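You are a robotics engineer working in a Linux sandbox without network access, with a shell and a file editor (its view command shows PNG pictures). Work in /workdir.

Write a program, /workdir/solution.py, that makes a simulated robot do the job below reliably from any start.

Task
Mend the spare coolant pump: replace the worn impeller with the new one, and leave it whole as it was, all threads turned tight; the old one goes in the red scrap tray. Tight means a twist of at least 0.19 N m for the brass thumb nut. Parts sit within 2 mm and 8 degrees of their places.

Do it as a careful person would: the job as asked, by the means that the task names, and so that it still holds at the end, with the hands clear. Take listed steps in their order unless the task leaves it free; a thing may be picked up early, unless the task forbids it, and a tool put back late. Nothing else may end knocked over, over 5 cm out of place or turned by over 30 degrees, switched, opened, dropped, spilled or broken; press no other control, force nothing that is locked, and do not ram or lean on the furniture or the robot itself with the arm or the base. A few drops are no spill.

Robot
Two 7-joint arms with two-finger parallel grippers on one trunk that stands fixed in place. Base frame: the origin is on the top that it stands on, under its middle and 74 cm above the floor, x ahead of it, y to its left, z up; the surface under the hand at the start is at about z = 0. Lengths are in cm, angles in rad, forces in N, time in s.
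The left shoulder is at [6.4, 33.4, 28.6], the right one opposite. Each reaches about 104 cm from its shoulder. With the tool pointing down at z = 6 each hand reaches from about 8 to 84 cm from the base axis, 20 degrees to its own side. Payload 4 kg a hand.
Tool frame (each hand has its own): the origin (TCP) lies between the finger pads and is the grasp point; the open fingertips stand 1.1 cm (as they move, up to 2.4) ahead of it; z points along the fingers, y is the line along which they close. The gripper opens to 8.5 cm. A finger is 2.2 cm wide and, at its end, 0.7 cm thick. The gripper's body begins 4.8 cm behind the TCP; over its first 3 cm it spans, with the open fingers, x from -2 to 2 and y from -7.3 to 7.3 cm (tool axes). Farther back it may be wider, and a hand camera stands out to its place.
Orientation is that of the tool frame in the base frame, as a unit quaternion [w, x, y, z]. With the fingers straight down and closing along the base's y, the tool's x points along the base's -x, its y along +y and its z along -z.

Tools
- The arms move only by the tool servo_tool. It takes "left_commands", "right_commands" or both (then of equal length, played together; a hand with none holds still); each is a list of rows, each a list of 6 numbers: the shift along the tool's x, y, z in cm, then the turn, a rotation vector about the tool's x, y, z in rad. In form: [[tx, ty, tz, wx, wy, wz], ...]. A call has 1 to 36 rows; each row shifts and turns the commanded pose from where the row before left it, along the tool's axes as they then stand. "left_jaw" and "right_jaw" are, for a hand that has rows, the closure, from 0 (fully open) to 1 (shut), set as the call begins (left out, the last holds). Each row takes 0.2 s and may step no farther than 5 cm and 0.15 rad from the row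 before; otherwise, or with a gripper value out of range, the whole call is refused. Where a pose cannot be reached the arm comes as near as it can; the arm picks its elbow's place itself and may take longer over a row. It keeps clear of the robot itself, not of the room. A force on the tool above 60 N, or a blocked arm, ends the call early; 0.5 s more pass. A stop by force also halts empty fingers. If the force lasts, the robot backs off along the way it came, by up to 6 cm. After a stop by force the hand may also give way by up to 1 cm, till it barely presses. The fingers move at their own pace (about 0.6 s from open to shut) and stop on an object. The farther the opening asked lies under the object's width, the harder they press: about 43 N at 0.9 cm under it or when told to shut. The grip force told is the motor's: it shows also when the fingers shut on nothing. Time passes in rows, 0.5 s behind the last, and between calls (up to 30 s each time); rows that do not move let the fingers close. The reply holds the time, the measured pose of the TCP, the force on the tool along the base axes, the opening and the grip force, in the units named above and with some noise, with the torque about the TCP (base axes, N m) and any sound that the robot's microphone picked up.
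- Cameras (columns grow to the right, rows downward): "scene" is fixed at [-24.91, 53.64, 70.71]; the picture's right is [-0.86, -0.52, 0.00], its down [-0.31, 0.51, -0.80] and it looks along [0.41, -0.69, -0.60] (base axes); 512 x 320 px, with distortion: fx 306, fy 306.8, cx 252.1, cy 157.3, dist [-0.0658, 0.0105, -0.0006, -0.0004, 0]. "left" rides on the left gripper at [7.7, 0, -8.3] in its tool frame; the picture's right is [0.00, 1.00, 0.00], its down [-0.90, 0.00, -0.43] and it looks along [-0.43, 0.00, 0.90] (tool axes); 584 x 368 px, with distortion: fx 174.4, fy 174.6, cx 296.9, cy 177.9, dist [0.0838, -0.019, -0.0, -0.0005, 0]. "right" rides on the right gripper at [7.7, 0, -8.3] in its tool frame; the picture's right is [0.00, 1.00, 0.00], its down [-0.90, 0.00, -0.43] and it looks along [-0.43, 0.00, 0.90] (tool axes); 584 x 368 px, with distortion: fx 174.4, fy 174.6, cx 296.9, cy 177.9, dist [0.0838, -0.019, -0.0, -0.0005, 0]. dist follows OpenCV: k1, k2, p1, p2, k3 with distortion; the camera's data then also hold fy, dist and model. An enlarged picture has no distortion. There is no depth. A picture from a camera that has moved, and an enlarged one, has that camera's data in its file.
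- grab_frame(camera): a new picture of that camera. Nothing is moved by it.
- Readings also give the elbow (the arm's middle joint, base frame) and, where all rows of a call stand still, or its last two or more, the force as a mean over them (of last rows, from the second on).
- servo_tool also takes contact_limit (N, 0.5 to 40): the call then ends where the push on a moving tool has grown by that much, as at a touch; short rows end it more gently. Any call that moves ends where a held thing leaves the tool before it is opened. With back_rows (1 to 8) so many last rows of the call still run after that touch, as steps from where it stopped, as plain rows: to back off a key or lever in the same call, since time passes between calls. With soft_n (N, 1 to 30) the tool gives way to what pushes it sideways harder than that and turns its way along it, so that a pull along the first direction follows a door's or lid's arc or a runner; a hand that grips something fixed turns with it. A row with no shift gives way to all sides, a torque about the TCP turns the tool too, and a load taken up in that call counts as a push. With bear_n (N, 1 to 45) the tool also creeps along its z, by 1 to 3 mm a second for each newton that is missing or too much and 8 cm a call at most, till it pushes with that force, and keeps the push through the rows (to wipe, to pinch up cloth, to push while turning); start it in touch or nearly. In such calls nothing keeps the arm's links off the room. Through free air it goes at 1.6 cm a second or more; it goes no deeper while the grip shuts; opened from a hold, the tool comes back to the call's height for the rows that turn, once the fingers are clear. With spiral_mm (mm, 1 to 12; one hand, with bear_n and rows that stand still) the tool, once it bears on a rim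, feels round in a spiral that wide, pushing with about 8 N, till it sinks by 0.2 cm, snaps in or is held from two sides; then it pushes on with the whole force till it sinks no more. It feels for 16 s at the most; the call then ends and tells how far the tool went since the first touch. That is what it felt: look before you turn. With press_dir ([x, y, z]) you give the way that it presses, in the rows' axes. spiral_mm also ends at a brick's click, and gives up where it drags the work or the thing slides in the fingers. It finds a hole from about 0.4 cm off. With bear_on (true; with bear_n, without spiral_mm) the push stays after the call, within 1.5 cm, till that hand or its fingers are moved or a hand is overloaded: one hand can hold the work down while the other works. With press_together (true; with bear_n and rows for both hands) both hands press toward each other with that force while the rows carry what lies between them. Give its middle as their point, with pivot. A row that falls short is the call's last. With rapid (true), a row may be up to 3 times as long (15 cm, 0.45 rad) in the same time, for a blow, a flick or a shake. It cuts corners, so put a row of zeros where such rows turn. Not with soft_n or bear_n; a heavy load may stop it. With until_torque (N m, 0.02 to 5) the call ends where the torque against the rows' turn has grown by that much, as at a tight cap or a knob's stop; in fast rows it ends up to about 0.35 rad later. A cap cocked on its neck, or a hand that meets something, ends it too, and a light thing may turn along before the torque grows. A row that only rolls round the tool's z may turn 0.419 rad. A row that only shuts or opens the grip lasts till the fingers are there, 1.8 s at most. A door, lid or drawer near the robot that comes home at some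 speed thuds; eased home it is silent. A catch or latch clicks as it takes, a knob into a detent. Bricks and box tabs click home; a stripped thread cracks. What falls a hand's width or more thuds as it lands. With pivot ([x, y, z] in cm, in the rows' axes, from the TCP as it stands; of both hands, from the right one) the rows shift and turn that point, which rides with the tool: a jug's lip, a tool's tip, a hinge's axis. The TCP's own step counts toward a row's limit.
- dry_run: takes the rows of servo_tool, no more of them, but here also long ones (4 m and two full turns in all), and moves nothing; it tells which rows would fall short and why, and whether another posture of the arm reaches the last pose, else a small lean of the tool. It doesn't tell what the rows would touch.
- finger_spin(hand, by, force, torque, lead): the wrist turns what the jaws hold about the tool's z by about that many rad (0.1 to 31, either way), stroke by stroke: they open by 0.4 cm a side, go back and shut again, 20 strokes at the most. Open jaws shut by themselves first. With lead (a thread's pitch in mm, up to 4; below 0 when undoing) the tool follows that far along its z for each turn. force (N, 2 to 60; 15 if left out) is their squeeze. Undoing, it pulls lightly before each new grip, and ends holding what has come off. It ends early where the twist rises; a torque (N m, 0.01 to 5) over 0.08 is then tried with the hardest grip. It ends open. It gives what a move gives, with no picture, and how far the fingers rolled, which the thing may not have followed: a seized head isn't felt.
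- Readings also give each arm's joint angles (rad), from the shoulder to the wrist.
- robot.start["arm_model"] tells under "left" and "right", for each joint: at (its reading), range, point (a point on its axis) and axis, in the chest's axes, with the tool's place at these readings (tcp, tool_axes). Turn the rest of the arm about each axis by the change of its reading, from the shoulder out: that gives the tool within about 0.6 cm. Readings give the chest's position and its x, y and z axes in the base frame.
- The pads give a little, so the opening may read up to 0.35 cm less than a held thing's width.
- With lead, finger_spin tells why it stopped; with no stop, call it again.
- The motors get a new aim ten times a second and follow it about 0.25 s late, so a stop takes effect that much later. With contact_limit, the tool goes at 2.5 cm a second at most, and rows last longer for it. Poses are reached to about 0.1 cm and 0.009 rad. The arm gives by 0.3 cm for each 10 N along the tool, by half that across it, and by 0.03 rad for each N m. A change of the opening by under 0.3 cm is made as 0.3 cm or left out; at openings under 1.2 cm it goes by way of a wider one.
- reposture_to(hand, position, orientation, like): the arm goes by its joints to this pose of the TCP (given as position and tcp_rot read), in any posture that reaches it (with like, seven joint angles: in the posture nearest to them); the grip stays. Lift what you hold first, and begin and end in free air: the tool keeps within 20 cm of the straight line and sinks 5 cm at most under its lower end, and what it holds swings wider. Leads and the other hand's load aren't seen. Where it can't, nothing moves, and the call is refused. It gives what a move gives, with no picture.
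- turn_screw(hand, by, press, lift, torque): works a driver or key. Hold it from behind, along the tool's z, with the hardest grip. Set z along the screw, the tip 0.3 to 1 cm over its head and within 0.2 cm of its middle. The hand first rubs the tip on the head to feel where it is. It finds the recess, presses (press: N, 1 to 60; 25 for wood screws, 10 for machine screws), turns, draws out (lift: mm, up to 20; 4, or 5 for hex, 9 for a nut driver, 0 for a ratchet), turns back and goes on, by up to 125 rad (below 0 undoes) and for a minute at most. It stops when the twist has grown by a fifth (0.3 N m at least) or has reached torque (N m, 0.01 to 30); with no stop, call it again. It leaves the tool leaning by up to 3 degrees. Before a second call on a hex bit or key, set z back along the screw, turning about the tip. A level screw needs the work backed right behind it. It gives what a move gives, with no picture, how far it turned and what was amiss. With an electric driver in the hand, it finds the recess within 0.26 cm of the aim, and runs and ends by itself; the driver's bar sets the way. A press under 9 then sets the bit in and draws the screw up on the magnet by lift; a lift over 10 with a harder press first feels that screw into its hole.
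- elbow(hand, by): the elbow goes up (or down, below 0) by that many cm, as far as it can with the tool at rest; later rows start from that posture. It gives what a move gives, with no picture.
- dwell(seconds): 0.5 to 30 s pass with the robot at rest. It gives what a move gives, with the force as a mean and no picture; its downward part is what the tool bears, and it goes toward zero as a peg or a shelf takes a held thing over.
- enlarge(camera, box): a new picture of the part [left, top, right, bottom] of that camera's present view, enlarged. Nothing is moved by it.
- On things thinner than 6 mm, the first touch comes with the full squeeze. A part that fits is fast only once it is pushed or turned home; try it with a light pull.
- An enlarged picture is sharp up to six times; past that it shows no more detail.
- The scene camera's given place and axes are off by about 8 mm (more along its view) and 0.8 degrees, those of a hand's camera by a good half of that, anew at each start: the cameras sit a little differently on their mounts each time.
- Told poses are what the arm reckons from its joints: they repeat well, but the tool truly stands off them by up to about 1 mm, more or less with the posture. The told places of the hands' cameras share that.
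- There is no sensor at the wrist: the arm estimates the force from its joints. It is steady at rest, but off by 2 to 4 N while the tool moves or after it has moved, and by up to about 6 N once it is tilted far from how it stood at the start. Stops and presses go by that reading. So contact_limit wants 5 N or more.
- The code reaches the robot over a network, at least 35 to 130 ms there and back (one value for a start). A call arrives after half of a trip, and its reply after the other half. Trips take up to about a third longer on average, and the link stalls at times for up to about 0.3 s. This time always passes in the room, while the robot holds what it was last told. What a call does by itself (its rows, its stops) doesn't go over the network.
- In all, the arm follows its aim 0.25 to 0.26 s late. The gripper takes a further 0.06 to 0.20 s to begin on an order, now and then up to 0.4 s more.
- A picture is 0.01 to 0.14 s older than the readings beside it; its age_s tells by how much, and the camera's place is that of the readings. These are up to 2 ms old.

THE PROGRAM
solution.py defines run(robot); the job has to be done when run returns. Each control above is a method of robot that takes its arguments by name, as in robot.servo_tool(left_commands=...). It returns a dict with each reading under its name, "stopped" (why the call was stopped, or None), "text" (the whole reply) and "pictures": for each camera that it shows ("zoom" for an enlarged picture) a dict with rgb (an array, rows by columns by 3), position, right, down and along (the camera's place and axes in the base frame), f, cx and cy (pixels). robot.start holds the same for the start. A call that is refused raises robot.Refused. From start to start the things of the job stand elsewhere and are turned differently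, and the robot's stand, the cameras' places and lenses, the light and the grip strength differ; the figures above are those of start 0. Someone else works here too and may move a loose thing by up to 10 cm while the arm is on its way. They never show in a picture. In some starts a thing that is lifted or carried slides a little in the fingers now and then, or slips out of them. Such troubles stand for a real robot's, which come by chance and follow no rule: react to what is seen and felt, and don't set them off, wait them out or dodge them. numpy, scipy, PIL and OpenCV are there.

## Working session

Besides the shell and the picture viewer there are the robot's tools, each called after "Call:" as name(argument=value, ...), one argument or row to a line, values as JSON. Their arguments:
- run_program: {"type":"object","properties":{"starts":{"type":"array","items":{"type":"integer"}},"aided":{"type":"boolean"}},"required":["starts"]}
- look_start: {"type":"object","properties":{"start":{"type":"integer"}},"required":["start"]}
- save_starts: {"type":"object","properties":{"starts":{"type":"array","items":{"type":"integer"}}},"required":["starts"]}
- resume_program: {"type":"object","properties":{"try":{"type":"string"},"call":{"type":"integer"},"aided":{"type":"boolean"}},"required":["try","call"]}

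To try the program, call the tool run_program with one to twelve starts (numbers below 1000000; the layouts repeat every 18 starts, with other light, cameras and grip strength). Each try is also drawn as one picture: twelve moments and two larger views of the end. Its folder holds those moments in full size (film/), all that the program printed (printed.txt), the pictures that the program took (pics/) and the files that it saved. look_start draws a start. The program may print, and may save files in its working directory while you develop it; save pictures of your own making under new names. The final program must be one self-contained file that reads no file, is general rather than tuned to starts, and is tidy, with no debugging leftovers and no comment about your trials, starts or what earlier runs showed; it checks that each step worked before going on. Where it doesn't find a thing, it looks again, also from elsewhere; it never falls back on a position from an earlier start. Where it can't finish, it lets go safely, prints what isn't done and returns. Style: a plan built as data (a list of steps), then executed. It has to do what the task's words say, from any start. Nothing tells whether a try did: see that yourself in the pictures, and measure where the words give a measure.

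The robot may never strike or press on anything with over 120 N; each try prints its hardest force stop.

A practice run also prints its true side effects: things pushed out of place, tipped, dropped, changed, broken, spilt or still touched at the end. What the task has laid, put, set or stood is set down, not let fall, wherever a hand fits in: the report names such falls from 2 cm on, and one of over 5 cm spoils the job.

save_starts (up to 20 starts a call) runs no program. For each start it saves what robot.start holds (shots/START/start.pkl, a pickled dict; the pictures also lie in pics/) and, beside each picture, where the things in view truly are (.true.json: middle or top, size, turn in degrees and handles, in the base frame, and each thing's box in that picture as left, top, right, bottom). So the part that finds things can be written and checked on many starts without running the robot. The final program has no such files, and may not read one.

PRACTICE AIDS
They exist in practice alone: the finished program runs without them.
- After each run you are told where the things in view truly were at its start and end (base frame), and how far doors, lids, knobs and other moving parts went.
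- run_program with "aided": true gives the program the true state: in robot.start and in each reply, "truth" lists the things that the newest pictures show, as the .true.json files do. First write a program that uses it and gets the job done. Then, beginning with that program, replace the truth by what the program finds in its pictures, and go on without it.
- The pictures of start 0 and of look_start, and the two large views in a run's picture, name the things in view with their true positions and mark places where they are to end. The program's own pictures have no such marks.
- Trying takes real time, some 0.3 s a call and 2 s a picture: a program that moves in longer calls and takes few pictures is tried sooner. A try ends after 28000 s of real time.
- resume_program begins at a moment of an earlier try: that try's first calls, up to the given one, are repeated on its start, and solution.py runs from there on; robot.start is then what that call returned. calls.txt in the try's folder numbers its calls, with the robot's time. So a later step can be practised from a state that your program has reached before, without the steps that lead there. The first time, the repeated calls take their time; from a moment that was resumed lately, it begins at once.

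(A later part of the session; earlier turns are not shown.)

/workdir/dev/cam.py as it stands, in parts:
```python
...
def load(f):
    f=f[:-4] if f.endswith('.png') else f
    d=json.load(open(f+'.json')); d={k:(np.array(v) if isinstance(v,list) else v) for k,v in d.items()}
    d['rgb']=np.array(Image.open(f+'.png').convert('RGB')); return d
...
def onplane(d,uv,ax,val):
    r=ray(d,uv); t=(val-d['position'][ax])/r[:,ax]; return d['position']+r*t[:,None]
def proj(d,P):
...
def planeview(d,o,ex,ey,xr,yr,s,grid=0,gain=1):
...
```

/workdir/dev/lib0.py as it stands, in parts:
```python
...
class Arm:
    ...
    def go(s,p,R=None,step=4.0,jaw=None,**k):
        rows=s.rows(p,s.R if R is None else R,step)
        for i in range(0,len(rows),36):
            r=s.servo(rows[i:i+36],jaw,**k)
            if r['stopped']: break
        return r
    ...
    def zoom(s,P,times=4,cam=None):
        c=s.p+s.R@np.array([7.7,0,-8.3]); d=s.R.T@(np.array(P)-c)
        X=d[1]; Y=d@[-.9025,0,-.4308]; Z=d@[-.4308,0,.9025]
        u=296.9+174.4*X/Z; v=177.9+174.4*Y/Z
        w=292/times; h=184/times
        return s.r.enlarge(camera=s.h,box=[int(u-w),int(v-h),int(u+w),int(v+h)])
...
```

Call:
run_program(
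  starts=[0,1,3,7,9,12],
  aided=true,
)

```text
start 0: the program ran to its end; ended at 31 s after 32 calls; force stops 0; side effects: none; picture: runs/015_start0/film.png
truly, at the start (base frame, cm): new impeller middle [15.1, -25.6, 1.3], turned 58.0 degrees; pump cover middle [11.2, -10.0, 12.7], turned -90.0 degrees; brass thumb nut middle [11.2, -4.2, 12.5], turned -90.0 degrees; brass thumb nut middle [11.2, -15.8, 12.5], turned -90.0 degrees; red scrap tray top [9.3, 17.2, 0.4], turned -83.0 degrees; leaflet middle [41.6, -38.2, 13.3], turned -105.0 degrees
truly, at the end (base frame, cm): new impeller middle [15.1, -25.6, 1.3], turned 58.0 degrees; pump cover middle [11.2, -10.0, 12.7], turned -90.0 degrees; white shaft cap middle [11.2, -10.0, 12.6], turned -90.0 degrees; brass thumb nut middle [11.2, -4.2, 12.5], turned -90.0 degrees; brass thumb nut middle [11.2, -15.8, 12.5], turned -90.0 degrees; worn impeller middle [11.2, -10.0, 10.6], turned -90.0 degrees; red scrap tray top [9.3, 17.2, 0.4], turned -83.0 degrees; red scrap tray middle [9.3, 17.2, 1.5], turned -83.0 degrees; leaflet middle [41.6, -38.2, 13.3], turned -105.0 degrees
park t 2.2 p [ 53.95 -50.73  68.  ] yaw -151.2 z [ 0.841 -0.034] F [-0.7  0.  -1.8] T [-0.46 -0.24  0.03] gap 8.51 0.1 q [ 0.948 -0.218  1.21   1.148 -0.073  1.103 -2.508] stop None
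sv t 8.3 p [24.1  -8.04 42.06] yaw 0.2 z [-0.008  0.002] F [-0.7  0.8 -0.8] T [ 0.13 -0.14 -0.02] gap 8.51 0.1 q [ 1.363  0.339  0.346  1.094 -0.12   1.731 -1.058] stop None

start 1: the program ran to its end; ended at 31 s after 32 calls; force stops 0; side effects: none; picture: runs/015_start1/film.png
truly, at the start (base frame, cm): new impeller middle [2.1, 21.5, 1.3], turned 20.0 degrees; pump cover middle [13.8, 15.0, 12.7], turned 90.0 degrees; brass thumb nut middle [13.8, 9.2, 12.5], turned 90.0 degrees; brass thumb nut middle [13.8, 20.8, 12.5], turned 90.0 degrees; red scrap tray top [11.3, -17.0, 0.4], turned 120.0 degrees; red scrap tray middle [11.3, -17.0, 1.5], turned 120.0 degrees
truly, at the end (base frame, cm): new impeller middle [2.1, 21.5, 1.3], turned 20.0 degrees; pump cover middle [13.8, 15.0, 12.7], turned 90.0 degrees; white shaft cap middle [13.8, 15.0, 12.6], turned 90.0 degrees; brass thumb nut middle [13.8, 9.2, 12.5], turned 90.0 degrees; brass thumb nut middle [13.8, 20.8, 12.5], turned 90.0 degrees; worn impeller middle [13.8, 15.0, 10.6], turned 90.0 degrees; red scrap tray top [11.3, -17.0, 0.4], turned 120.0 degrees; red scrap tray middle [11.3, -17.0, 1.5], turned 120.0 degrees
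park t 2.6 p [53.94 50.76 68.02] yaw 160.7 z [0.842 0.032] F [-1.3  0.3 -2. ] T [ 0.15 -0.28 -0.36] gap 8.51 0.0 q [ 0.953 -0.222  1.21   1.148 -0.07   1.101 -2.613] stop None
sv t 8.7 p [23.99  7.99 41.93] yaw 0.2 z [0.002 0.002] F [ 0.5 -1.7  2.7] T [0.31 0.13 0.01] gap 8.51 0.0 q [ 1.447  0.337  0.466  1.112 -0.15   1.721 -1.023] stop None

start 3: the program ran to its end; ended at 32 s after 32 calls; force stops 0; side effects: none; picture: runs/015_start3/film.png
truly, at the start (base frame, cm): new impeller middle [25.8, -10.8, 1.3], turned 50.0 degrees; pump cover middle [11.2, -10.0, 12.7], turned -90.0 degrees; brass thumb nut middle [11.2, -4.2, 12.5], turned -90.0 degrees; brass thumb nut middle [11.2, -15.8, 12.5], turned -90.0 degrees; red scrap tray top [21.3, 13.5, 0.4], turned -96.0 degrees; leaflet middle [32.9, -43.3, 13.3], turned -88.0 degrees
truly, at the end (base frame, cm): new impeller middle [25.8, -10.8, 1.3], turned 50.0 degrees; pump cover middle [11.2, -10.0, 12.7], turned -90.0 degrees; white shaft cap middle [11.2, -10.0, 12.6], turned -90.0 degrees; brass thumb nut middle [11.2, -4.2, 12.5], turned -90.0 degrees; brass thumb nut middle [11.2, -15.8, 12.5], turned -90.0 degrees; worn impeller middle [11.2, -10.0, 10.6], turned -90.0 degrees; red scrap tray top [21.3, 13.5, 0.4], turned -96.0 degrees; red scrap tray middle [21.3, 13.5, 1.5], turned -96.0 degrees; leaflet middle [32.9, -43.3, 13.3], turned -88.0 degrees
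park t 3.1 p [ 53.89 -50.69  67.96] yaw -167.3 z [ 0.841 -0.031] F [-2.1  0.9  0.2] T [ 0.22 -0.29 -0.1 ] gap 8.5 0.0 q [ 0.946 -0.216  1.21   1.148 -0.08   1.105 -2.674] stop None
sv t 9.4 p [23.95 -7.99 42.01] yaw 0.1 z [0. 0.] F [-1.3  0.7  0. ] T [-0.03 -0.05 -0.11] gap 8.5 0.0 q [ 1.34   0.332  0.297  1.101 -0.096  1.723 -1.075] stop None

start 7: the program ran to its end; ended at 29 s after 32 calls; force stops 0; side effects: none; picture: runs/015_start7/film.png
truly, at the start (base frame, cm): new impeller middle [16.5, -4.8, 1.3], turned -36.0 degrees; pump cover middle [8.8, 10.0, 12.7], turned 90.0 degrees; brass thumb nut middle [8.8, 4.2, 12.5], turned 90.0 degrees; brass thumb nut middle [8.8, 15.8, 12.5], turned 90.0 degrees; red scrap tray top [1.0, -16.2, 0.4], turned 59.0 degrees
truly, at the end (base frame, cm): new impeller middle [16.5, -4.8, 1.3], turned -36.0 degrees; pump cover middle [8.8, 10.0, 12.7], turned 90.0 degrees; white shaft cap middle [8.8, 10.0, 12.6], turned 90.0 degrees; brass thumb nut middle [8.8, 4.2, 12.5], turned 90.0 degrees; brass thumb nut middle [8.8, 15.8, 12.5], turned 90.0 degrees; worn impeller middle [8.8, 10.0, 10.6], turned 90.0 degrees; red scrap tray top [1.0, -16.2, 0.4], turned 59.0 degrees; red scrap tray middle [1.0, -16.2, 1.5], turned 59.0 degrees
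park t 2.7 p [53.9  50.75 67.98] yaw -109.2 z [0.841 0.032] F [0.  1.8 1.2] T [-0.18  0.28 -0.24] gap 8.53 0.1 q [ 1.019 -0.258  1.201  1.148  0.021  1.103  2.459] stop None
sv t 8.8 p [23.93  7.98 41.95] yaw -0.2 z [ 0.002 -0.   ] F [ 0.6 -0.5 -0.9] T [ 0.01  0.22 -0.07] gap 8.53 0.1 q [ 1.326  0.33   0.271  1.105 -0.086  1.717 -1.086] stop None

start 9: the program ran to its end; ended at 30 s after 32 calls; force stops 0; side effects: none; picture: runs/015_start9/film.png
truly, at the start (base frame, cm): new impeller middle [7.5, -23.2, 1.3], turned 144.0 degrees; pump cover middle [11.2, -10.0, 12.7], turned -90.0 degrees; brass thumb nut middle [11.2, -4.2, 12.5], turned -90.0 degrees; brass thumb nut middle [11.2, -15.8, 12.5], turned -90.0 degrees; leaflet middle [30.8, -41.3, 13.3], turned -99.0 degrees
truly, at the end (base frame, cm): new impeller middle [7.5, -23.2, 1.3], turned 144.0 degrees; pump cover middle [11.2, -10.0, 12.7], turned -90.0 degrees; white shaft cap middle [11.2, -10.0, 12.6], turned -90.0 degrees; brass thumb nut middle [11.2, -4.2, 12.5], turned -90.0 degrees; brass thumb nut middle [11.2, -15.8, 12.5], turned -90.0 degrees; worn impeller middle [11.2, -10.0, 10.6], turned -90.0 degrees; red scrap tray top [17.6, 15.3, 0.4], turned -111.0 degrees; red scrap tray middle [17.6, 15.3, 1.5], turned -111.0 degrees; leaflet middle [30.8, -41.3, 13.3], turned -99.0 degrees
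park t 3.2 p [ 53.84 -50.71  68.  ] yaw -152.4 z [ 0.84  -0.031] F [ 0.9  1.  -0.3] T [-0.1  -0.22 -0.16] gap 8.53 0.1 q [ 0.951 -0.222  1.208  1.148 -0.068  1.107 -2.524] stop None
sv t 9.3 p [24.03 -8.04 42.05] yaw -0.2 z [-0.004  0.002] F [1.7 0.1 0. ] T [-0.17  0.42  0.  ] gap 8.53 0.1 q [ 1.21   0.333  0.094  1.089 -0.033  1.724 -1.124] stop None

start 12: the program ran to its end; ended at 30 s after 32 calls; force stops 0; side effects: none; picture: runs/015_start12/film.png
truly, at the start (base frame, cm): new impeller middle [23.4, 55.1, 1.3], turned 110.0 degrees; pump cover middle [13.8, 20.0, 12.7], turned 90.0 degrees; brass thumb nut middle [13.8, 14.2, 12.5], turned 90.0 degrees; red scrap tray top [18.7, -5.3, 0.4], turned 61.0 degrees; red scrap tray middle [18.7, -5.3, 1.5], turned 61.0 degrees
truly, at the end (base frame, cm): new impeller middle [23.4, 55.1, 1.3], turned 110.0 degrees; pump cover middle [13.8, 20.0, 12.7], turned 90.0 degrees; white shaft cap middle [13.8, 20.0, 12.6], turned 90.0 degrees; brass thumb nut middle [13.8, 14.2, 12.5], turned 90.0 degrees; brass thumb nut middle [13.8, 25.8, 12.5], turned 90.0 degrees; worn impeller middle [13.8, 20.0, 10.6], turned 90.0 degrees; red scrap tray top [18.7, -5.3, 0.4], turned 61.0 degrees; red scrap tray middle [18.7, -5.3, 1.5], turned 61.0 degrees
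park t 3.4 p [53.87 50.77 67.98] yaw 154.7 z [0.842 0.033] F [ 0.   0.2 -1.2] T [-0.02 -0.23  0.36] gap 8.53 0.0 q [ 0.942 -0.22   1.204  1.15  -0.075  1.101 -2.545] stop None
sv t 9.4 p [24.03  7.97 41.93] yaw 0.1 z [ 0.004 -0.002] F [ 0.9 -2.7  1.6] T [ 0.33  0.24 -0.02] gap 8.53 0.1 q [ 1.443  0.339  0.463  1.11  -0.147  1.724 -1.025] stop None
```

```bash
cd /workdir; ls runs/015_start0/pics/*.png | xargs -n1 basename | tr '\n' ' '; python3 - <<'E'
import sys,glob; sys.path.insert(0,'dev')
from cam import *
Z=lambda r:sorted(glob.glob(f'runs/{r}/pics/*zoom.png'))
ex,ey=[0,-1,0],[1,0,0]
def pv(f,o,h,g=.5): return cv2.resize(planeview(load(f),o,ex,ey,(-h,h),(-h,h),200/h,g,1.5),(400,400))
a=[pv(Z('011_start0')[-1],[11.2,-10,14.5],2.5),pv(Z('011_start0')[1],[25,-4.1,1.5],2),pv(Z('013_start0')[3],[11.2,-10,13.3],2),pv(Z('014_start0')[-1],[15.1,-25.6,2.6],3.5,1)]
Image.fromarray(np.hstack(a)).save('/tmp/m.png')
E
```

```text
000_left.png 000_right.png 000_scene.png 004_left.png 006_left.png 007_zoom.png 008_zoom.png 009_scene.png 012_zoom.png 015_zoom.png 019_zoom.png 022_zoom.png 026_zoom.png 029_zoom.png 033_zoom.png 036_zoom.png 
```

View /tmp/m.png

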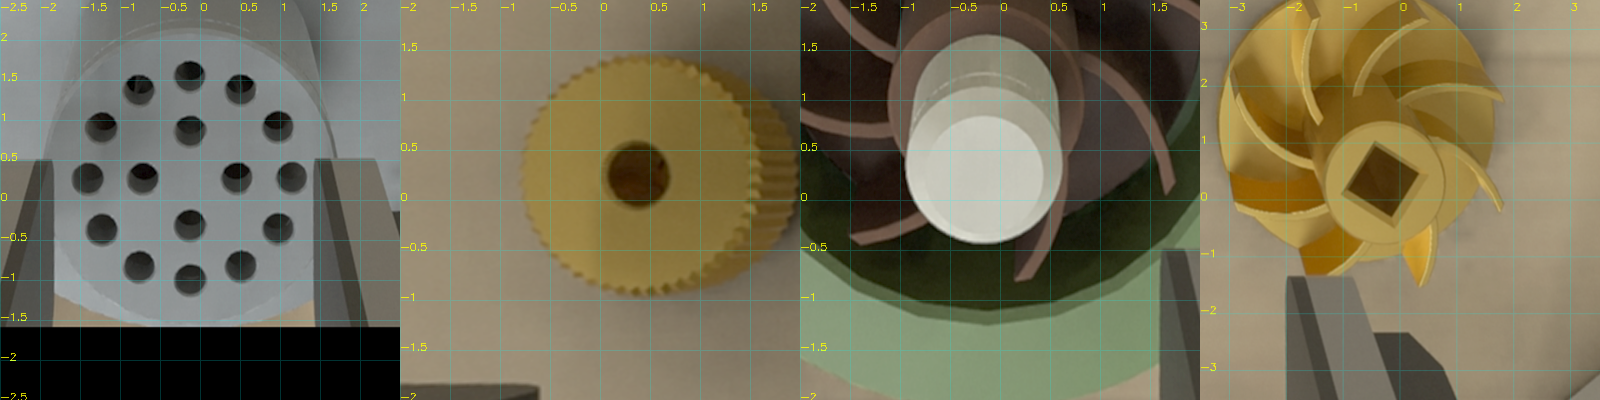

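```bash
mkdir -p /workdir/src; cd /workdir; cat > src/a_head.py <<'E'
"""Replace the impeller of the spare coolant pump.

One arm does the work while the other stands clear. Its hand camera is calibrated on the pump,
and every part is located by fitting a model of its edges to enlarged pictures: before it is
gripped, in the fingers, and after it is let go. Lengths are in cm, angles in rad, forces in N.
"""
from dataclasses import dataclass
from typing import Callable

import cv2
import numpy as np
from scipy.optimize import least_squares
from scipy.spatial.transform import Rotation

UP = np.array([0.0, 0.0, 1.0])
DEG = np.pi / 180


class Trouble(Exception):
    """A step did not work."""


# ---------------------------------------------------------------------------------- geometry

def turn(vector):
    return Rotation.from_rotvec(vector).as_matrix()


def turn_vector(matrix):
    return Rotation.from_matrix(matrix).as_rotvec()


def wrap(angle, period=2 * np.pi):
    return (angle + period / 2) % period - period / 2


def bearing(vector):
    return np.arctan2(vector[1], vector[0])


def heading(angle):
    return np.stack([np.cos(angle), np.sin(angle), np.zeros_like(angle)], -1)


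def length(vectors):
    return np.linalg.norm(vectors, axis=-1)


class Pose:
    """A place p and axes R in the base frame."""

    def __init__(self, p, R=np.eye(3)):
        self.p, self.R = np.array(p, float), np.array(R, float)

    def __call__(self, points):
        return np.asarray(points, float) @ self.R.T + self.p

    def __mul__(self, other):
        return Pose(self(other.p), self.R @ other.R)

    def inverse(self):
        return Pose(-self.R.T @ self.p, self.R.T)

    def shifted(self, shift):
        return Pose(self.p + shift, self.R)

    def at_height(self, z):
        return Pose([self.p[0], self.p[1], z], self.R)

    def swung(self, angle, about=None):
        """This pose turned about the vertical through a point, by default its own place."""
        about = self.p if about is None else about
        spin = turn(angle * UP)
        return Pose(about + spin @ (self.p - about), spin @ self.R)

    @property
    def yaw(self):
        return bearing(self.R[:, 0])

    @property
    def tilt(self):
        return np.arccos(np.clip(self.R[2, 2], -1, 1))


def upright(p, yaw=0.0):
    return Pose(p, turn(yaw * UP))


def tool_axes(yaw, lean=0.0):
    """Fingers down, camera toward yaw; lean moves the wrist toward the camera's side."""
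    return turn(yaw * UP) @ turn([0, lean, 0]) @ np.diag([1.0, -1.0, -1.0])

E
cat > src/c_vision.py <<'E'

# ------------------------------------------------------------------------------------ vision

class View:
    """A hand camera's picture, with the correction of the camera's mount applied."""

    def __init__(self, picture, mount, tool=None, gap=None):
        self.rgb = np.asarray(picture["rgb"])
        self.told = Pose(picture["position"],
                         np.column_stack([picture[k] for k in ("right", "down", "along")]))
        self.focal = np.array([picture["f"], picture.get("fy", picture["f"])])
        self.middle = np.array([picture["cx"], picture["cy"]])
        self.dist = picture.get("dist")
        self.size = np.array(self.rgb.shape[1::-1])
        self.remount(mount)
        self.open = np.ones(self.rgb.shape[:2], np.uint8)
        if tool is not None:
            for corners in finger_boxes(gap):
                outline = cv2.convexHull(np.int32(self.project(tool(corners))))
                cv2.fillConvexPoly(self.open, outline, 0)
        tone = np.log(cv2.GaussianBlur(np.float32(self.rgb), (0, 0), 1.0) + 20)
        self.tone = tone @ np.float32([[0.33, 1, 0.5], [0.33, -1, 0.5], [0.33, 0, -1]])
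        self.slopes = [cv2.Sobel(self.tone, -1, *d, scale=0.125) for d in ((1, 0), (0, 1))]

    def remount(self, mount):
        self.camera = self.told * Pose(mount[:3], turn(mount[3:]))

    def project(self, points):
        local = (np.asarray(points, float) - self.camera.p) @ self.camera.R
        flat = local[..., :2] / np.maximum(local[..., 2:], 0.05)
        if self.dist is not None:
            r2 = np.minimum((flat ** 2).sum(-1, keepdims=True), 4.5)
            flat = flat * (1 + self.dist[0] * r2 + self.dist[1] * r2 ** 2)
        return flat * self.focal + self.middle

    def pixels_per_cm(self, point):
        return self.focal[0] / max((point - self.camera.p) @ self.camera.R[:, 2], 1.0)

    @staticmethod
    def sample(image, pixels):
        grid = np.float32(pixels).reshape(-1, pixels.shape[-2], 2)
        values = cv2.remap(image, grid, None, cv2.INTER_LINEAR)
        return values.reshape(pixels.shape[:-1] + image.shape[2:])

    def shows(self, pixels):
        return self.sample(np.float32(self.open), pixels) > 0.99

    def trace(self, edges, pose):
        """A model's edge points in view, with their pixels and their normals in the picture."""
        model = edges(pose.inverse()(self.camera.p))
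        pixels = self.project(pose(model[:, :3]))
        along = self.project(pose(model[:, :3] + 0.01 * model[:, 3:])) - pixels
        normals = along[:, ::-1] * [1, -1] / (length(along)[:, None] + 1e-9)
        return model[:, :3], pixels, normals

    def contrast(self, pixels, normals):
        """How strong an edge with these normals is at these pixels."""
        du, dv = (self.sample(slope, pixels) for slope in self.slopes)
        nu, nv = normals[..., :1], normals[..., 1:]
        return np.maximum(length(du * nu + dv * nv) - 0.7 * length(du * nv - dv * nu), 0)

    def search(self, edges, guesses, reach, step, keep=3):
        """The poses that match best among all level shifts of the guesses."""
        blur = int(self.pixels_per_cm(guesses[0].p) * step / 2 + 0.5) * 2 + 1
        du, dv = self.slopes
        maps = []
        for nu, nv, _ in heading(np.arange(12) * np.pi / 12).astype(np.float32):
            strength = length(du * nu + dv * nv) - 1.5 * length(du * nv - dv * nu)
            strength = np.tanh(np.maximum(strength, 0) / 0.02) * self.open
            maps.append(np.pad(cv2.dilate(strength, np.ones((blur, blur), np.uint8)), 1))
        maps = np.array(maps)
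        ticks = np.arange(-reach, reach + step / 2, step)
        shifts = np.stack(np.meshgrid(ticks, ticks, 0.0), -1).reshape(-1, 3)
        found = []
        for guess in guesses:
            points, _, normals = self.trace(edges, guess)
            bins = np.round(bearing(normals.T) * 12 / np.pi).astype(int) % 12
            pixels = self.project(guess(points) + shifts[:, None])
            pixels = np.clip(np.round(pixels) + 1, 0, self.size + 1).astype(int)
            scores = maps[bins, pixels[..., 1], pixels[..., 0]].mean(1)
            for _ in range(keep):
                best = scores.argmax()
                found.append((scores[best], guess.shifted(shifts[best])))
                scores[length(shifts - shifts[best]) < 2.5 * step] = 0
        return [pose for _, pose in sorted(found, key=lambda f: -f[0])[:keep]]

    def match(self, edges, pose, span):
        """For each edge point in view, the picture's edge within span pixels and its weight."""
        points, pixels, normals = self.trace(edges, pose)
        seen = self.shows(pixels)
        seen[0] |= not seen.any()
        points, pixels, normals = points[seen], pixels[seen], normals[seen]
        offsets = np.arange(-span - 0.5, span + 0.6, 0.5)
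        profile = self.contrast(pixels[:, None] + offsets[:, None] * normals[:, None],
                                normals[:, None])
        before, here, after = profile[:, :-2], profile[:, 1:-1], profile[:, 2:]
        merit = np.tanh(here / 0.03) * (here >= before) * (here > after)
        rows = np.arange(len(points))
        best = rows, (merit * np.exp(-0.5 * (offsets[1:-1] / span) ** 2)).argmax(1)
        bend = np.minimum(before[best] - 2 * here[best] + after[best], -1e-6)
        offset = offsets[1:-1][best[1]] + np.clip((before[best] - after[best]) / (4 * bend), -1, 1)
        weight = np.clip((here[best] - 0.004) / 0.01, 0, 1) * (merit[best] > 0)
        return points, pixels + offset[:, None] * normals, normals, weight, seen.mean()

    def fit(self, edges, guess, slack):
        """Refine a pose; slack is how far it may be off, along and about its own axes.

        Returns the pose and the share of the model's edges that the picture confirms.
        """
        slack = np.array(slack, float)

        def posed(x):
            return guess * Pose(x[:3] * slack[:3], turn(x[3:] * slack[3:]))

        def misfit(x):
            return ((self.project(posed(x)(points)) - pixels) * normals).sum(1)

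        x = np.zeros(6)
        wide = max(3.0, 0.1 * self.pixels_per_cm(guess.p))
        for span in np.geomspace(wide, 2.0, 7):
            points, pixels, normals, weight, share = self.match(edges, posed(x), span)
            error = misfit(x)
            slope = np.column_stack([(misfit(x + 0.01 * e) - error) / 0.01 for e in np.eye(6)])
            change = np.zeros(6)
            for _ in range(4):
                trust = weight / (1 + ((error + slope @ change) / (0.35 * span)) ** 2)
                change = -np.linalg.solve(slope.T * trust @ slope + 2 * np.eye(6),
                                          slope.T * trust @ error + 2 * x)
            x = x + change
        support = (weight * (np.abs(misfit(x)) < max(1.0, 0.3 * wide))).mean()
        return posed(x), support * min(1.0, share / 0.55)

    def locate(self, edges, guesses, reach, slack):
        step = max(0.08, reach / 22)
        fits = [self.fit(edges, pose, slack) for pose in self.search(edges, guesses, reach, step)]
        return max(fits, key=lambda f: f[1])

E
cat > src/b_parts.py <<'E'

# ------------------------------------------------------------------------------ the pump's parts
# An edge model lists points and tangents, in the part's frame, of the edges seen from an eye.
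# A part's origin is the middle of its underside; the pump's x axis runs through its studs.

STUD_OFFSET = 5.8


def ring(radius, z, count, x=0.0, y=0.0, facing=None):
    """A level circle; with facing, only its arc toward that point."""
    out = heading((np.arange(count) + 0.5) * 2 * np.pi / count)
    if facing is not None:
        toward = facing[:2] - np.array([x, y])
        out = out[out[:, :2] @ toward > radius + 0.15 * length(toward)]
    return np.hstack([radius * out + [x, y, z], np.cross(UP, out)])


def square(half, z, count):
    sides = []
    for out in heading(np.arange(4) * np.pi / 2):
        along = np.cross(UP, out)
        sides += [np.r_[half * (out + t * along) + z * UP, along]
                  for t in np.linspace(-0.8, 0.8, count)]
    return np.array(sides)


def lifted(model, shift):
    return model + np.r_[shift, 0, 0, 0]


def strainer_edges(eye):
    middles = np.vstack([1.3 * heading(np.arange(12) * np.pi / 6),
                         0.6 * heading(np.arange(4) * np.pi / 2)])
    return np.vstack([ring(0.2, 3.6, 8, x, y) for x, y, _ in middles])


def closed_pump_edges(eye):
    nuts = [ring(1.17, 13.23, 48, x) for x in (-STUD_OFFSET, STUD_OFFSET)]
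    return np.vstack([lifted(strainer_edges(eye), 10.9 * UP)] + nuts)

E
cat > dev/t_cal.py <<'E'
import sys,glob; sys.path.insert(0,'dev')
from cam import load
for f in ['a_head','b_parts','c_vision']: exec(open(f'src/{f}.py').read())
np.set_printoptions(precision=3, suppress=True, linewidth=170)
for s,c in [(0,(11.2,-10)),(1,(13.8,15)),(3,(11.2,-10)),(7,(8.8,10)),(9,(11.2,-10)),(12,(13.8,20))]:
    fs=sorted(glob.glob(f'runs/015_start{s}/pics/*zoom.png'))[2:]
    P0=upright([*c,0],np.pi/2); obs=[]; sup=[]
    for f in fs:
        v=View(load(f),np.zeros(6)); p,q=v.locate(closed_pump_edges,[P0],1.5,[1,1,1,.01,.01,.03]); sup.append(q)
        obs.append((v,v.match(closed_pump_edges,p,2)))
    n=len(obs)
    def res(x):
        out=[x[:3]/.4,x[3:6]/.006,x[9:]/np.tile([.04]*3+[.001]*3,n)]
        for i,(v,(pts,px,nr,w,_)) in enumerate(obs):
            v.remount(x[:6]); e=x[9+6*i:15+6*i]; P=upright([x[6],x[7],0],x[8]); W=P(pts); C=P([0,0,14]); W=(W-C)@turn(e[3:]).T+C+e[:3]
            r=((v.project(W)-px)*nr).sum(1); out.append(w*np.tanh(r/1.5)*1.5)
        return np.concatenate(out)
    r=least_squares(res,np.r_[np.zeros(6),c,np.pi/2,np.zeros(6*n)],x_scale='jac'); x=r.x
    print(s,np.round(sup,2),'mount',x[:3],x[3:6]/DEG,'pump',x[6:8]-c,x[8]/DEG,'rms',np.sqrt((r.fun**2).mean()).round(2))
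    print((x[9:].reshape(-1,6)*[10,10,10,1000,1000,1000]).T.round(1)[:3])
E
python3 dev/t_cal.py
```

```text
0 [0.65 0.63 0.58 0.67 0.66 0.71 0.68 0.68] mount [ 0.189  0.107 -0.223] [-0.309  0.288  0.086] pump [ 0.052 -0.075] 90.09363971466944 rms 0.74
[[-0.3  0.2 -0.2  0.1  0.  -0.2 -0.   0.4]
 [-0.1  0.1  0.3 -0.4 -0.1  0.1 -0.1  0.1]
 [ 0.1 -0.3 -0.1  0.2  0.2 -0.1  0.  -0.1]]
1 [0.63 0.66 0.72 0.62 0.66 0.67 0.66 0.67] mount [-0.017  0.049  0.611] [-0.486  0.079 -0.048] pump [-0.073 -0.027] 89.85465514057277 rms 0.73
[[-0.8  0.2  0.1  0.2  0.2 -0.  -0.2  0.3]
 [ 0.3 -0.1 -0.4  0.3  0.   0.2 -0.2 -0.2]
 [ 0.5 -0.  -0.  -0.2 -0.2  0.1 -0.  -0.1]]
3 [0.96 0.93 0.85 0.99 0.94 0.96 0.85 0.79] mount [-0.23   0.167 -0.142] [-0.131  0.087 -0.031] pump [-0.036  0.123] 89.4469507130451 rms 0.56
[[-0.2  0.1 -0.1  0.1 -0.1  0.1 -0.1  0.2]
 [ 0.1  0.  -0.1 -0.1 -0.1 -0.2  0.1  0.1]
 [ 0.1  0.1  0.   0.  -0.2  0.1 -0.2  0.1]]
7 [0.76 0.83 0.83 0.77 0.8  0.84 0.71 0.76] mount [-0.158  0.398  0.469] [-0.094  0.188  0.109] pump [ 0.023 -0.041] 89.93242722506106 rms 0.65
[[-0.1 -0.3  0.2  0.1  0.1 -0.  -0.   0. ]
 [ 0.3 -0.2 -0.1 -0.   0.1  0.1  0.  -0.2]
 [ 0.2 -0.3  0.1  0.1  0.  -0.1  0.1 -0.1]]
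9 [0.67 0.67 0.76 0.72 0.75 0.67 0.77 0.62] mount [-0.135  0.033  0.49 ] [-0.435 -0.238 -0.087] pump [-0.134 -0.023] 89.55315942839472 rms 0.7
[[-0.1 -0.   0.1  0.  -0.2 -0.1 -0.1  0.4]
 [-0.2  0.2  0.2 -0.  -0.  -0.1 -0.2  0.2]
 [ 0.4  0.1 -0.2  0.  -0.  -0.3  0.  -0. ]]
12 [0.55 0.58 0.53 0.63 0.57 0.6  0.58 0.54] mount [ 0.729  0.368 -0.422] [-0.06  -0.053 -0.22 ] pump [0.039 0.027] 89.90999735621735 rms 0.75
[[ 0.4 -0.2  0.  -0.2  0.1  0.1  0.3 -0.4]
 [ 0.2 -0.1  0.1 -0.  -0.2  0.2 -0.1  0. ]
 [-0.1 -0.3  0.1 -0.1  0.1  0.2 -0.3  0.4]]
```

```bash
cd /workdir; cat >> src/b_parts.py <<'E'

def nut_edges(eye):
    return np.vstack([ring(1.17, 1.5, 48), ring(0.33, 1.5, 20), ring(1.19, 0.05, 48, facing=eye)])


def cap_edges(eye):
    return np.vstack([ring(0.6, 1.4, 24), ring(0.8, 1.2, 36), ring(0.8, 0.0, 60, facing=eye)])


def flange_outline(z):
    """The rounded rhomb that the cover and the pump's top share."""
    slant = np.arccos((4.2 - 1.3) / STUD_OFFSET)
    out = heading(np.r_[np.linspace(0.1, slant, 5), [slant] * 6, np.linspace(slant, 1.5, 4)])
    blend = np.r_[[0.0] * 5, np.linspace(0.15, 0.85, 6), [1.0] * 4][:, None]
    quarter = np.hstack([(1 - blend) * [STUD_OFFSET, 0, 0] + (1.3 + 2.9 * blend) * out + z * UP,
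                         np.cross(UP, out)])
    return np.vstack([quarter * [a, b, 1, a, b, 1] for a in (-1, 1) for b in (-1, 1)])


def cover_edges(eye):
    holes = [ring(0.42, 0.8, 20, x) for x in (-STUD_OFFSET, STUD_OFFSET)]
    return np.vstack([strainer_edges(eye), flange_outline(0.8)] + holes)


def impeller_edges(eye):
    return np.vstack([ring(1.1, 2.6, 40), square(0.55, 2.6, 8), square(0.45, 2.5, 8), ring(2.8, 0.0, 72, facing=eye)])


def open_pump_edges(eye):
    tips = [ring(0.2, 13.2, 10, x) for x in (-STUD_OFFSET, STUD_OFFSET)]
    return np.vstack([ring(3.2, 10.9, 48), ring(0.24, 12.8, 16), flange_outline(10.9)] + tips)

E
cat > dev/ov.py <<'E'
import sys,glob; sys.path.insert(0,'/workdir/dev')
from cam import load
from PIL import Image
for f in sorted(glob.glob('/workdir/src/*.py')): exec(open(f).read())
np.set_printoptions(precision=3, suppress=True, linewidth=170)
Z=lambda r:sorted(glob.glob(f'/workdir/runs/{r}/pics/*zoom.png'))
def overlay(v,edges,pose,size=(560,400),txt='',pad=12):
    _,px,_=v.trace(edges,pose); lo=np.maximum(px.min(0)-pad,0); hi=np.minimum(px.max(0)+pad,v.size)
    s=min(np.array(size)/np.maximum(hi-lo,10)); c=(lo+hi)/2; M=np.array([[s,0,size[0]/2-s*c[0]],[0,s,size[1]/2-s*c[1]]])
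    im=cv2.warpAffine(v.rgb,M,size,flags=cv2.INTER_CUBIC); im=(255*(im/255.)**.7).astype(np.uint8)
    for p,ok in zip(px@M[:,:2].T+M[:,2],v.shows(px)): cv2.circle(im,(int(round(p[0])),int(round(p[1]))),1,(255,0,0) if ok else (0,0,255),-1)
    cv2.putText(im,txt,(3,14),0,.45,(0,255,255),1)
    return im
def sheet(ims,n,out='/tmp/m.png'):
    ims=list(ims)+[np.zeros_like(ims[0])]*(-len(ims)%n)
    Image.fromarray(np.vstack([np.hstack(ims[i:i+n]) for i in range(0,len(ims),n)])).save(out)
E
python3 - <<'E'
exec(open('dev/ov.py').read())
m=np.r_[0.189,0.107,-0.223,np.array([-0.309,0.288,0.086])*DEG]
ims=[]
S=[1,1,.05,.003,.003,.1]
for f,e,P,yaws in [(Z('011_start0')[1],nut_edges,[25,-4.1,0],[0]),(Z('013_start0')[3],cap_edges,[11.2,-10,11.9],[0]),(Z('014_start0')[-1],impeller_edges,[15.1,-25.6,0],np.arange(9)*10),(Z('013_start0')[1],cover_edges,[30,7.9,0],[90]),(Z('014_start0')[1],open_pump_edges,[11.2,-10,0],[90]),(Z('011_start0')[-1],strainer_edges,[11.2,-10,10.9],[90])]:
    v=View(load(f),m); p,q=v.locate(e,[upright(P,y*DEG) for y in yaws],1,S); print(p.p,p.yaw/DEG,q); ims.append(overlay(v,e,p))
sheet(ims,3)
E
```

```text
[24.983 -4.209 -0.01 ] 0.013804189350248096 0.6796499688878481
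[ 11.243 -10.1    11.948] -0.08120858167730664 0.9299593446722945
[ 15.088 -25.717  -0.018] 57.455950718786355 0.820307425976054
[30.04   7.802 -0.015] 90.4238199703052 0.5087719298245614
[ 10.2 -11.    0. ] 89.99999999999999 0.0
[ 11.228 -10.118  10.898] 90.13972977340065 0.9921875
```

View /tmp/m.png

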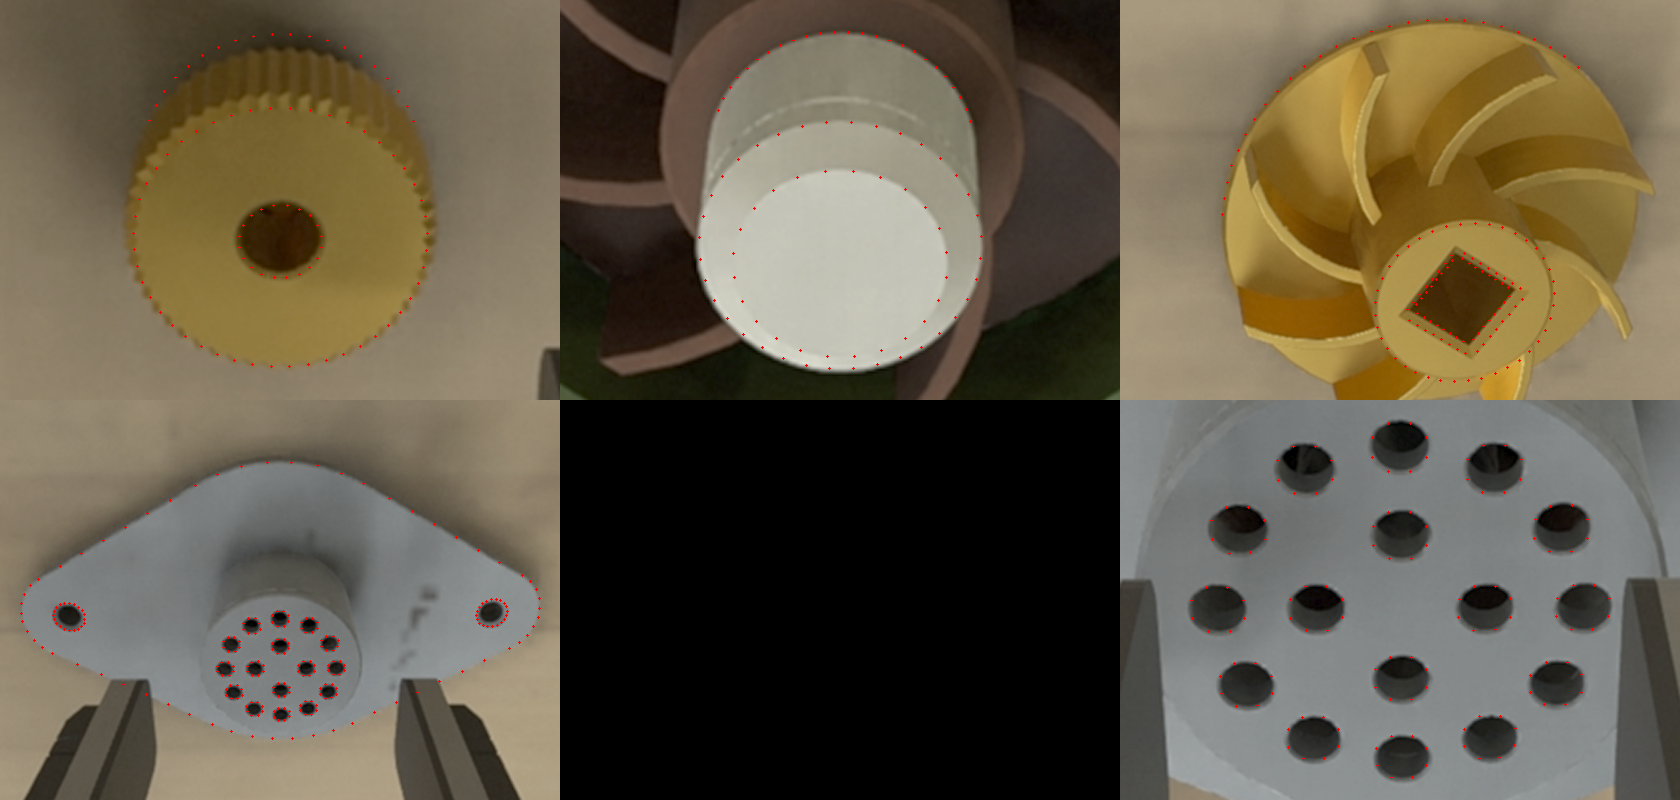

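```bash
cd /workdir; python3 - <<'E'
import re
s=open('src/c_vision.py').read()
a=s.index("        tone = np.log("); b=s.index("    def remount")
s=s[:a]+'''        sharp, soft = (cv2.GaussianBlur(np.float32(self.rgb), (0, 0), s) for s in (0.9, 4.0))
        opponents = np.float32([[0.33, 1, 0.5], [0.33, -1, 0.5], [0.33, 0, -1]])
        self.slopes = [cv2.Sobel(sharp, -1, *d, scale=0.125) / (soft + 20) @ opponents
                       for d in ((1, 0), (0, 1))]

'''+s[b:]
open('src/c_vision.py','w').write(s)
E
python3 dev/t_cal.py | grep mount; python3 - <<'E'
exec(open('dev/ov.py').read())
m=np.r_[0.189,0.107,-0.223,np.array([-0.309,0.288,0.086])*DEG]
def shape(files,mk,x0,span=3):
    vs=[View(load(f),m) for f in files]; x=np.array(x0,float)
    for it,sp in enumerate([span*1.5,span,span,2,2]):
        obs=[]
        for v in vs:
            e,P=mk(x); eye=P.inverse()(v.camera.p); _,px,_=v.trace(e,P); seen=v.shows(px); obs.append((v,eye,seen,v.match(e,P,sp)))
        def res(y):
            e,P=mk(y); return np.concatenate([o[3]*((v.project(P(e(eye)[seen,:3]))-o[1])*o[2]).sum(1) for v,eye,seen,o in obs]+[(y-x0)*2])
        x=least_squares(res,x,loss='cauchy',f_scale=.7).x
    print(x); e,P=mk(x); return [overlay(v,e,P) for v in vs]
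ims=[]
z=Z('014_start0')
ims+=shape([z[2],z[-2],z[-3]],lambda x:(lambda eye:np.vstack([ring(x[2],10.9,48),ring(x[3],x[4],16),flange_outline(10.9),ring(x[5],x[6],12,5.8),ring(x[5],x[6],12,-5.8)]),upright([x[0],x[1],0],x[7])),[11.24,-10.1,3.2,.24,12.8,.2,13.2,np.pi/2],5)[:2]
ims+=shape([Z('011_start0')[1]],lambda x:(lambda eye:np.vstack([ring(x[2],1.5,24),ring(x[3],1.5,48,facing=eye),ring(x[4],1.5,48,facing=-eye),ring(x[5],0,48,facing=eye)]),upright([x[0],x[1],0])),[24.98,-4.24,.33,1.15,1.14,1.08],3)
ims+=shape([Z('011_start0')[3]],lambda x:(lambda eye:np.vstack([ring(x[2],1.5,24),ring(x[3],1.5,48,facing=eye),ring(x[4],1.5,48,facing=-eye),ring(x[5],0,48,facing=eye)]),upright([x[0],x[1],0])),[25.02,-10.2,.33,1.15,1.14,1.08],4)
ims+=shape([z[-1]],lambda x:(lambda eye:np.vstack([ring(x[2],2.6,40),square(x[3],2.6,8),square(x[4],2.5,8),ring(x[5],0,72,facing=eye)]),upright([x[0],x[1],0],x[6])),[15.088,-25.717,1.08,.53,.43,2.75,1.003],2)
ims+=shape([Z('013_start0')[1]],lambda x:(lambda eye:np.vstack([strainer_edges(eye),ring(x[2],x[3],20,5.8),ring(x[2],x[3],20,-5.8),flange_outline(x[4])]),upright([x[0],x[1],0],x[5])),[30.04,7.8,.38,.8,.8,1.578],2)
sheet(ims,3)
E
```

```text
0 [0.97 0.94 0.89 0.99 0.91 0.94 0.88 0.92] mount [ 0.189  0.15  -0.22 ] [-0.189  0.282  0.094] pump [ 0.043 -0.074] 90.06498213952945 rms 0.52
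1 [0.96 0.79 0.88 0.83 0.95 0.96 0.96 0.98] mount [-0.047  0.11   0.629] [-0.309  0.15  -0.008] pump [-0.07  -0.028] 89.79352583545247 rms 0.54
3 [0.99 0.95 0.91 0.99 0.96 0.97 0.96 0.99] mount [-0.209  0.197 -0.138] [-0.043  0.023 -0.044] pump [-0.038  0.124] 89.4469057859513 rms 0.38
7 [0.98 0.89 0.87 0.9  0.96 0.99 0.97 0.98] mount [-0.191  0.421  0.469] [-0.034  0.273  0.159] pump [ 0.023 -0.038] 89.95055308264968 rms 0.45
9 [0.98 0.94 0.96 0.98 0.97 0.98 0.96 0.98] mount [-0.107  0.063  0.498] [-0.348 -0.316 -0.139] pump [-0.138 -0.026] 89.57629358616698 rms 0.45
12 [0.97 0.83 0.78 0.89 0.91 0.95 0.81 0.91] mount [ 0.722  0.231 -0.431] [-0.431 -0.032 -0.188] pump [0.052 0.025] 89.84296584667621 rms 0.58
[ 11.259 -10.07    3.137   0.28   12.812   0.199  13.397   1.572]Traceback (most recent call last):
  File "<stdin>", line 16, in <module>
  File "<stdin>", line 11, in shape
    return func(*args, **kwargs)
    result = trf(vector_fun.fun, vector_fun.jac, x0, f0, J0, lb, ub, ftol, xtol,
                 gtol, max_nfev, x_scale, loss_function, tr_solver,
                 tr_options.copy(), verbose, callback=callback_wrapped)
    return trf_no_bounds(
        fun, jac, x0, f0, J0, ftol, xtol, gtol, max_nfev, x_scale,
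        loss_function, tr_solver, tr_options, verbose, callback=callback)
    f_new = fun(x_new)
    self._update_fun()
    ~~~~~~~~~~~~~~~~^^
    self.f = self.fun_wrapped(xp_copy(self.x))
             ~~~~~~~~~~~~~~~~^^^^^^^^^^^^^^^^^
    return np.atleast_1d(self.fun(x))
                         ~~~~~~~~^^^
    return self.f(x, *self.args, **self.kwargs)
           ~~~~~~^^^^^^^^^^^^^^^^^^^^^^^^^^^^^^
  File "<stdin>", line 10, in res
IndexError: boolean index did not match indexed array along axis 0; size of axis is 64 but size of corresponding boolean axis is 84
```

View /tmp/m.png

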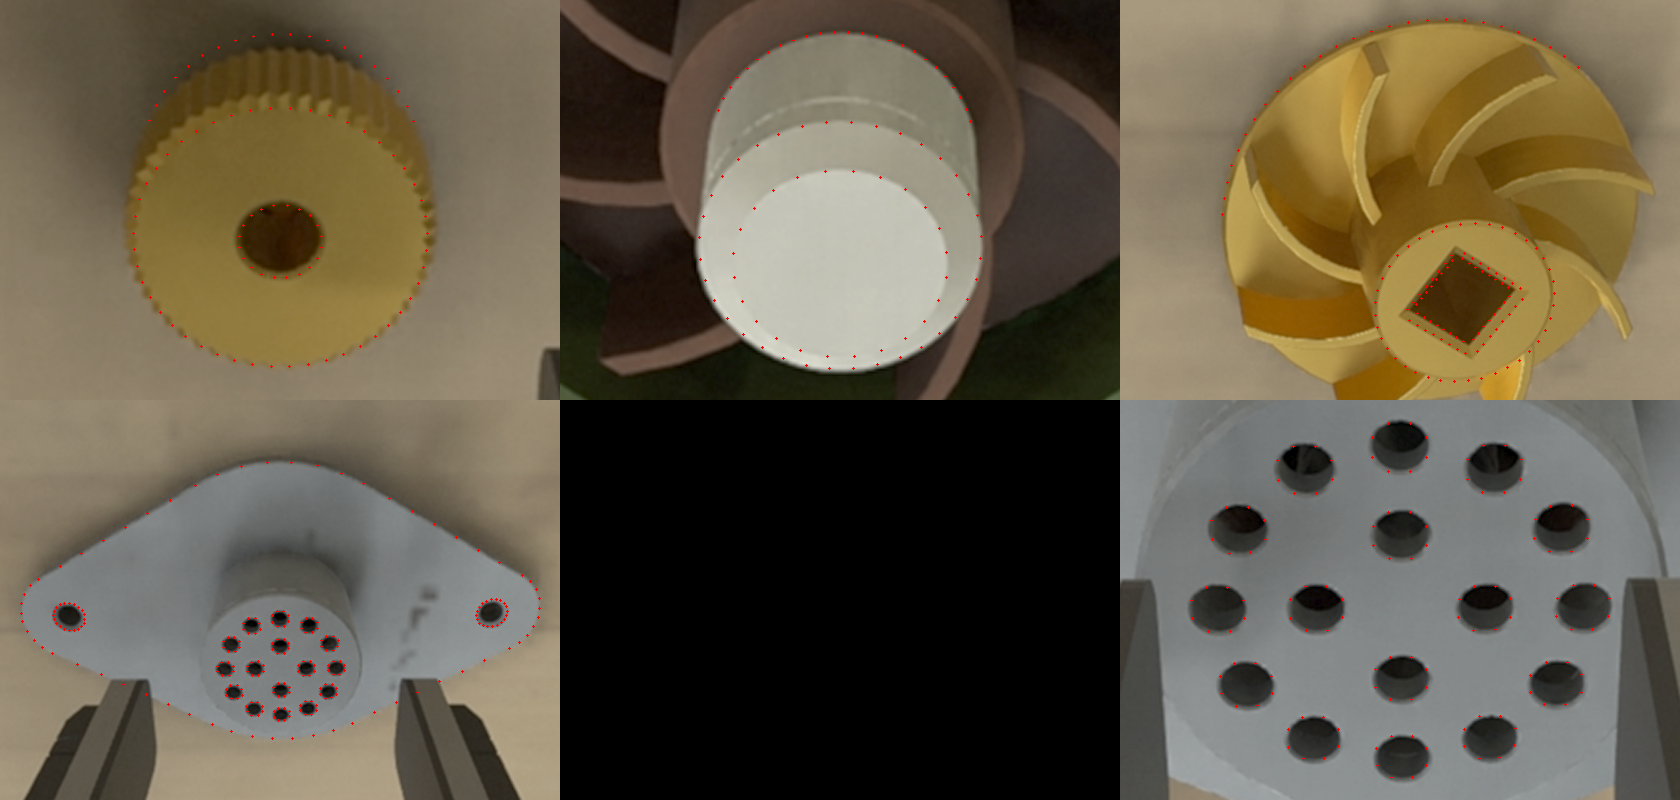

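```bash
cd /workdir; cat > dev/shape.py <<'E'
exec(open('dev/ov.py').read())
def ring(radius, z, count, x=0.0, y=0.0, facing=None):
    out = heading((np.arange(count) + 0.5) * 2 * np.pi / count)
    if facing is not None:
        toward = facing[:2] - np.array([x, y]); out = out[out[:, :2] @ toward > 0.3 * length(toward)]
    return np.hstack([radius * out + [x, y, z], np.cross(UP, out)])
def shape(files,mk,x0,span=3):
    vs=[View(load(f),m) for f in files]; x=np.array(x0,float)
    for it,sp in enumerate([span*1.5,span,span,2,2]):
        obs=[]
        for v in vs:
            e,P=mk(x); eye=P.inverse()(v.camera.p); _,px,_=v.trace(e,P); seen=v.shows(px); obs.append((v,eye,seen,v.match(e,P,sp)))
        def res(y):
            e,P=mk(y); return np.concatenate([o[3]*((v.project(P(e(eye)[seen,:3]))-o[1])*o[2]).sum(1) for v,eye,seen,o in obs]+[(y-x0)*2])
        x=least_squares(res,x,loss='cauchy',f_scale=.7).x
    print(x); e,P=mk(x); return [overlay(v,e,P,(480,340)) for v in vs]
E
python3 - <<'E' 2>&1 | tail -12
exec(open('dev/shape.py').read())
m=np.r_[0.189,0.15,-0.22,np.array([-0.189,0.282,0.094])*DEG]
ims=[]
z=Z('014_start0')
ims+=shape([z[2],z[-2],z[-3]],lambda x:(lambda eye:np.vstack([ring(x[2],10.9,48),ring(x[3],x[4],16),flange_outline(10.9),ring(x[5],x[6],12,5.8),ring(x[5],x[6],12,-5.8)]),upright([x[0],x[1],0],x[7])),[11.24,-10.1,3.2,.24,12.8,.2,13.4,np.pi/2],5)[:2]
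nut=lambda x:(lambda eye:np.vstack([ring(x[2],1.5,24),ring(x[3],1.5,96,facing=eye),ring(1.18,x[4],96,facing=-eye),ring(1.18,x[5],96,facing=eye)]),upright([x[0],x[1],0]))
ims+=shape([Z('011_start0')[1]],nut,[24.98,-4.22,.33,1.15,1.4,.15],3)
ims+=shape([Z('011_start0')[3]],nut,[25.02,-10.2,.33,1.15,1.4,.15],4)
ims+=shape([z[-1]],lambda x:(lambda eye:np.vstack([ring(x[2],2.6,40),square(x[3],2.6,8),square(x[4],2.5,8),ring(2.8,x[5],72,facing=eye)]),upright([x[0],x[1],0],x[6])),[15.088,-25.717,1.08,.53,.43,0.05,1.003],2)
ims+=shape([Z('013_start0')[1]],lambda x:(lambda eye:np.vstack([strainer_edges(eye),ring(x[2],x[3],20,5.8),ring(x[2],x[3],20,-5.8),flange_outline(x[4])]),upright([x[0],x[1],0],x[5])),[30.04,7.8,.38,.8,.8,1.578],2)
sheet(ims,3)
E
```

```text
[ 11.25  -10.068   3.136   0.279  12.818   0.199  13.401   1.572]
[24.981 -4.241  0.322  1.128  1.545  0.436]
[ 25.07  -10.135   0.321   1.242   1.55    0.449]
[ 15.108 -25.699   1.054   0.573   0.466   0.044   1.009]
[30.028  7.815  0.313  0.713  0.767  1.578]
```

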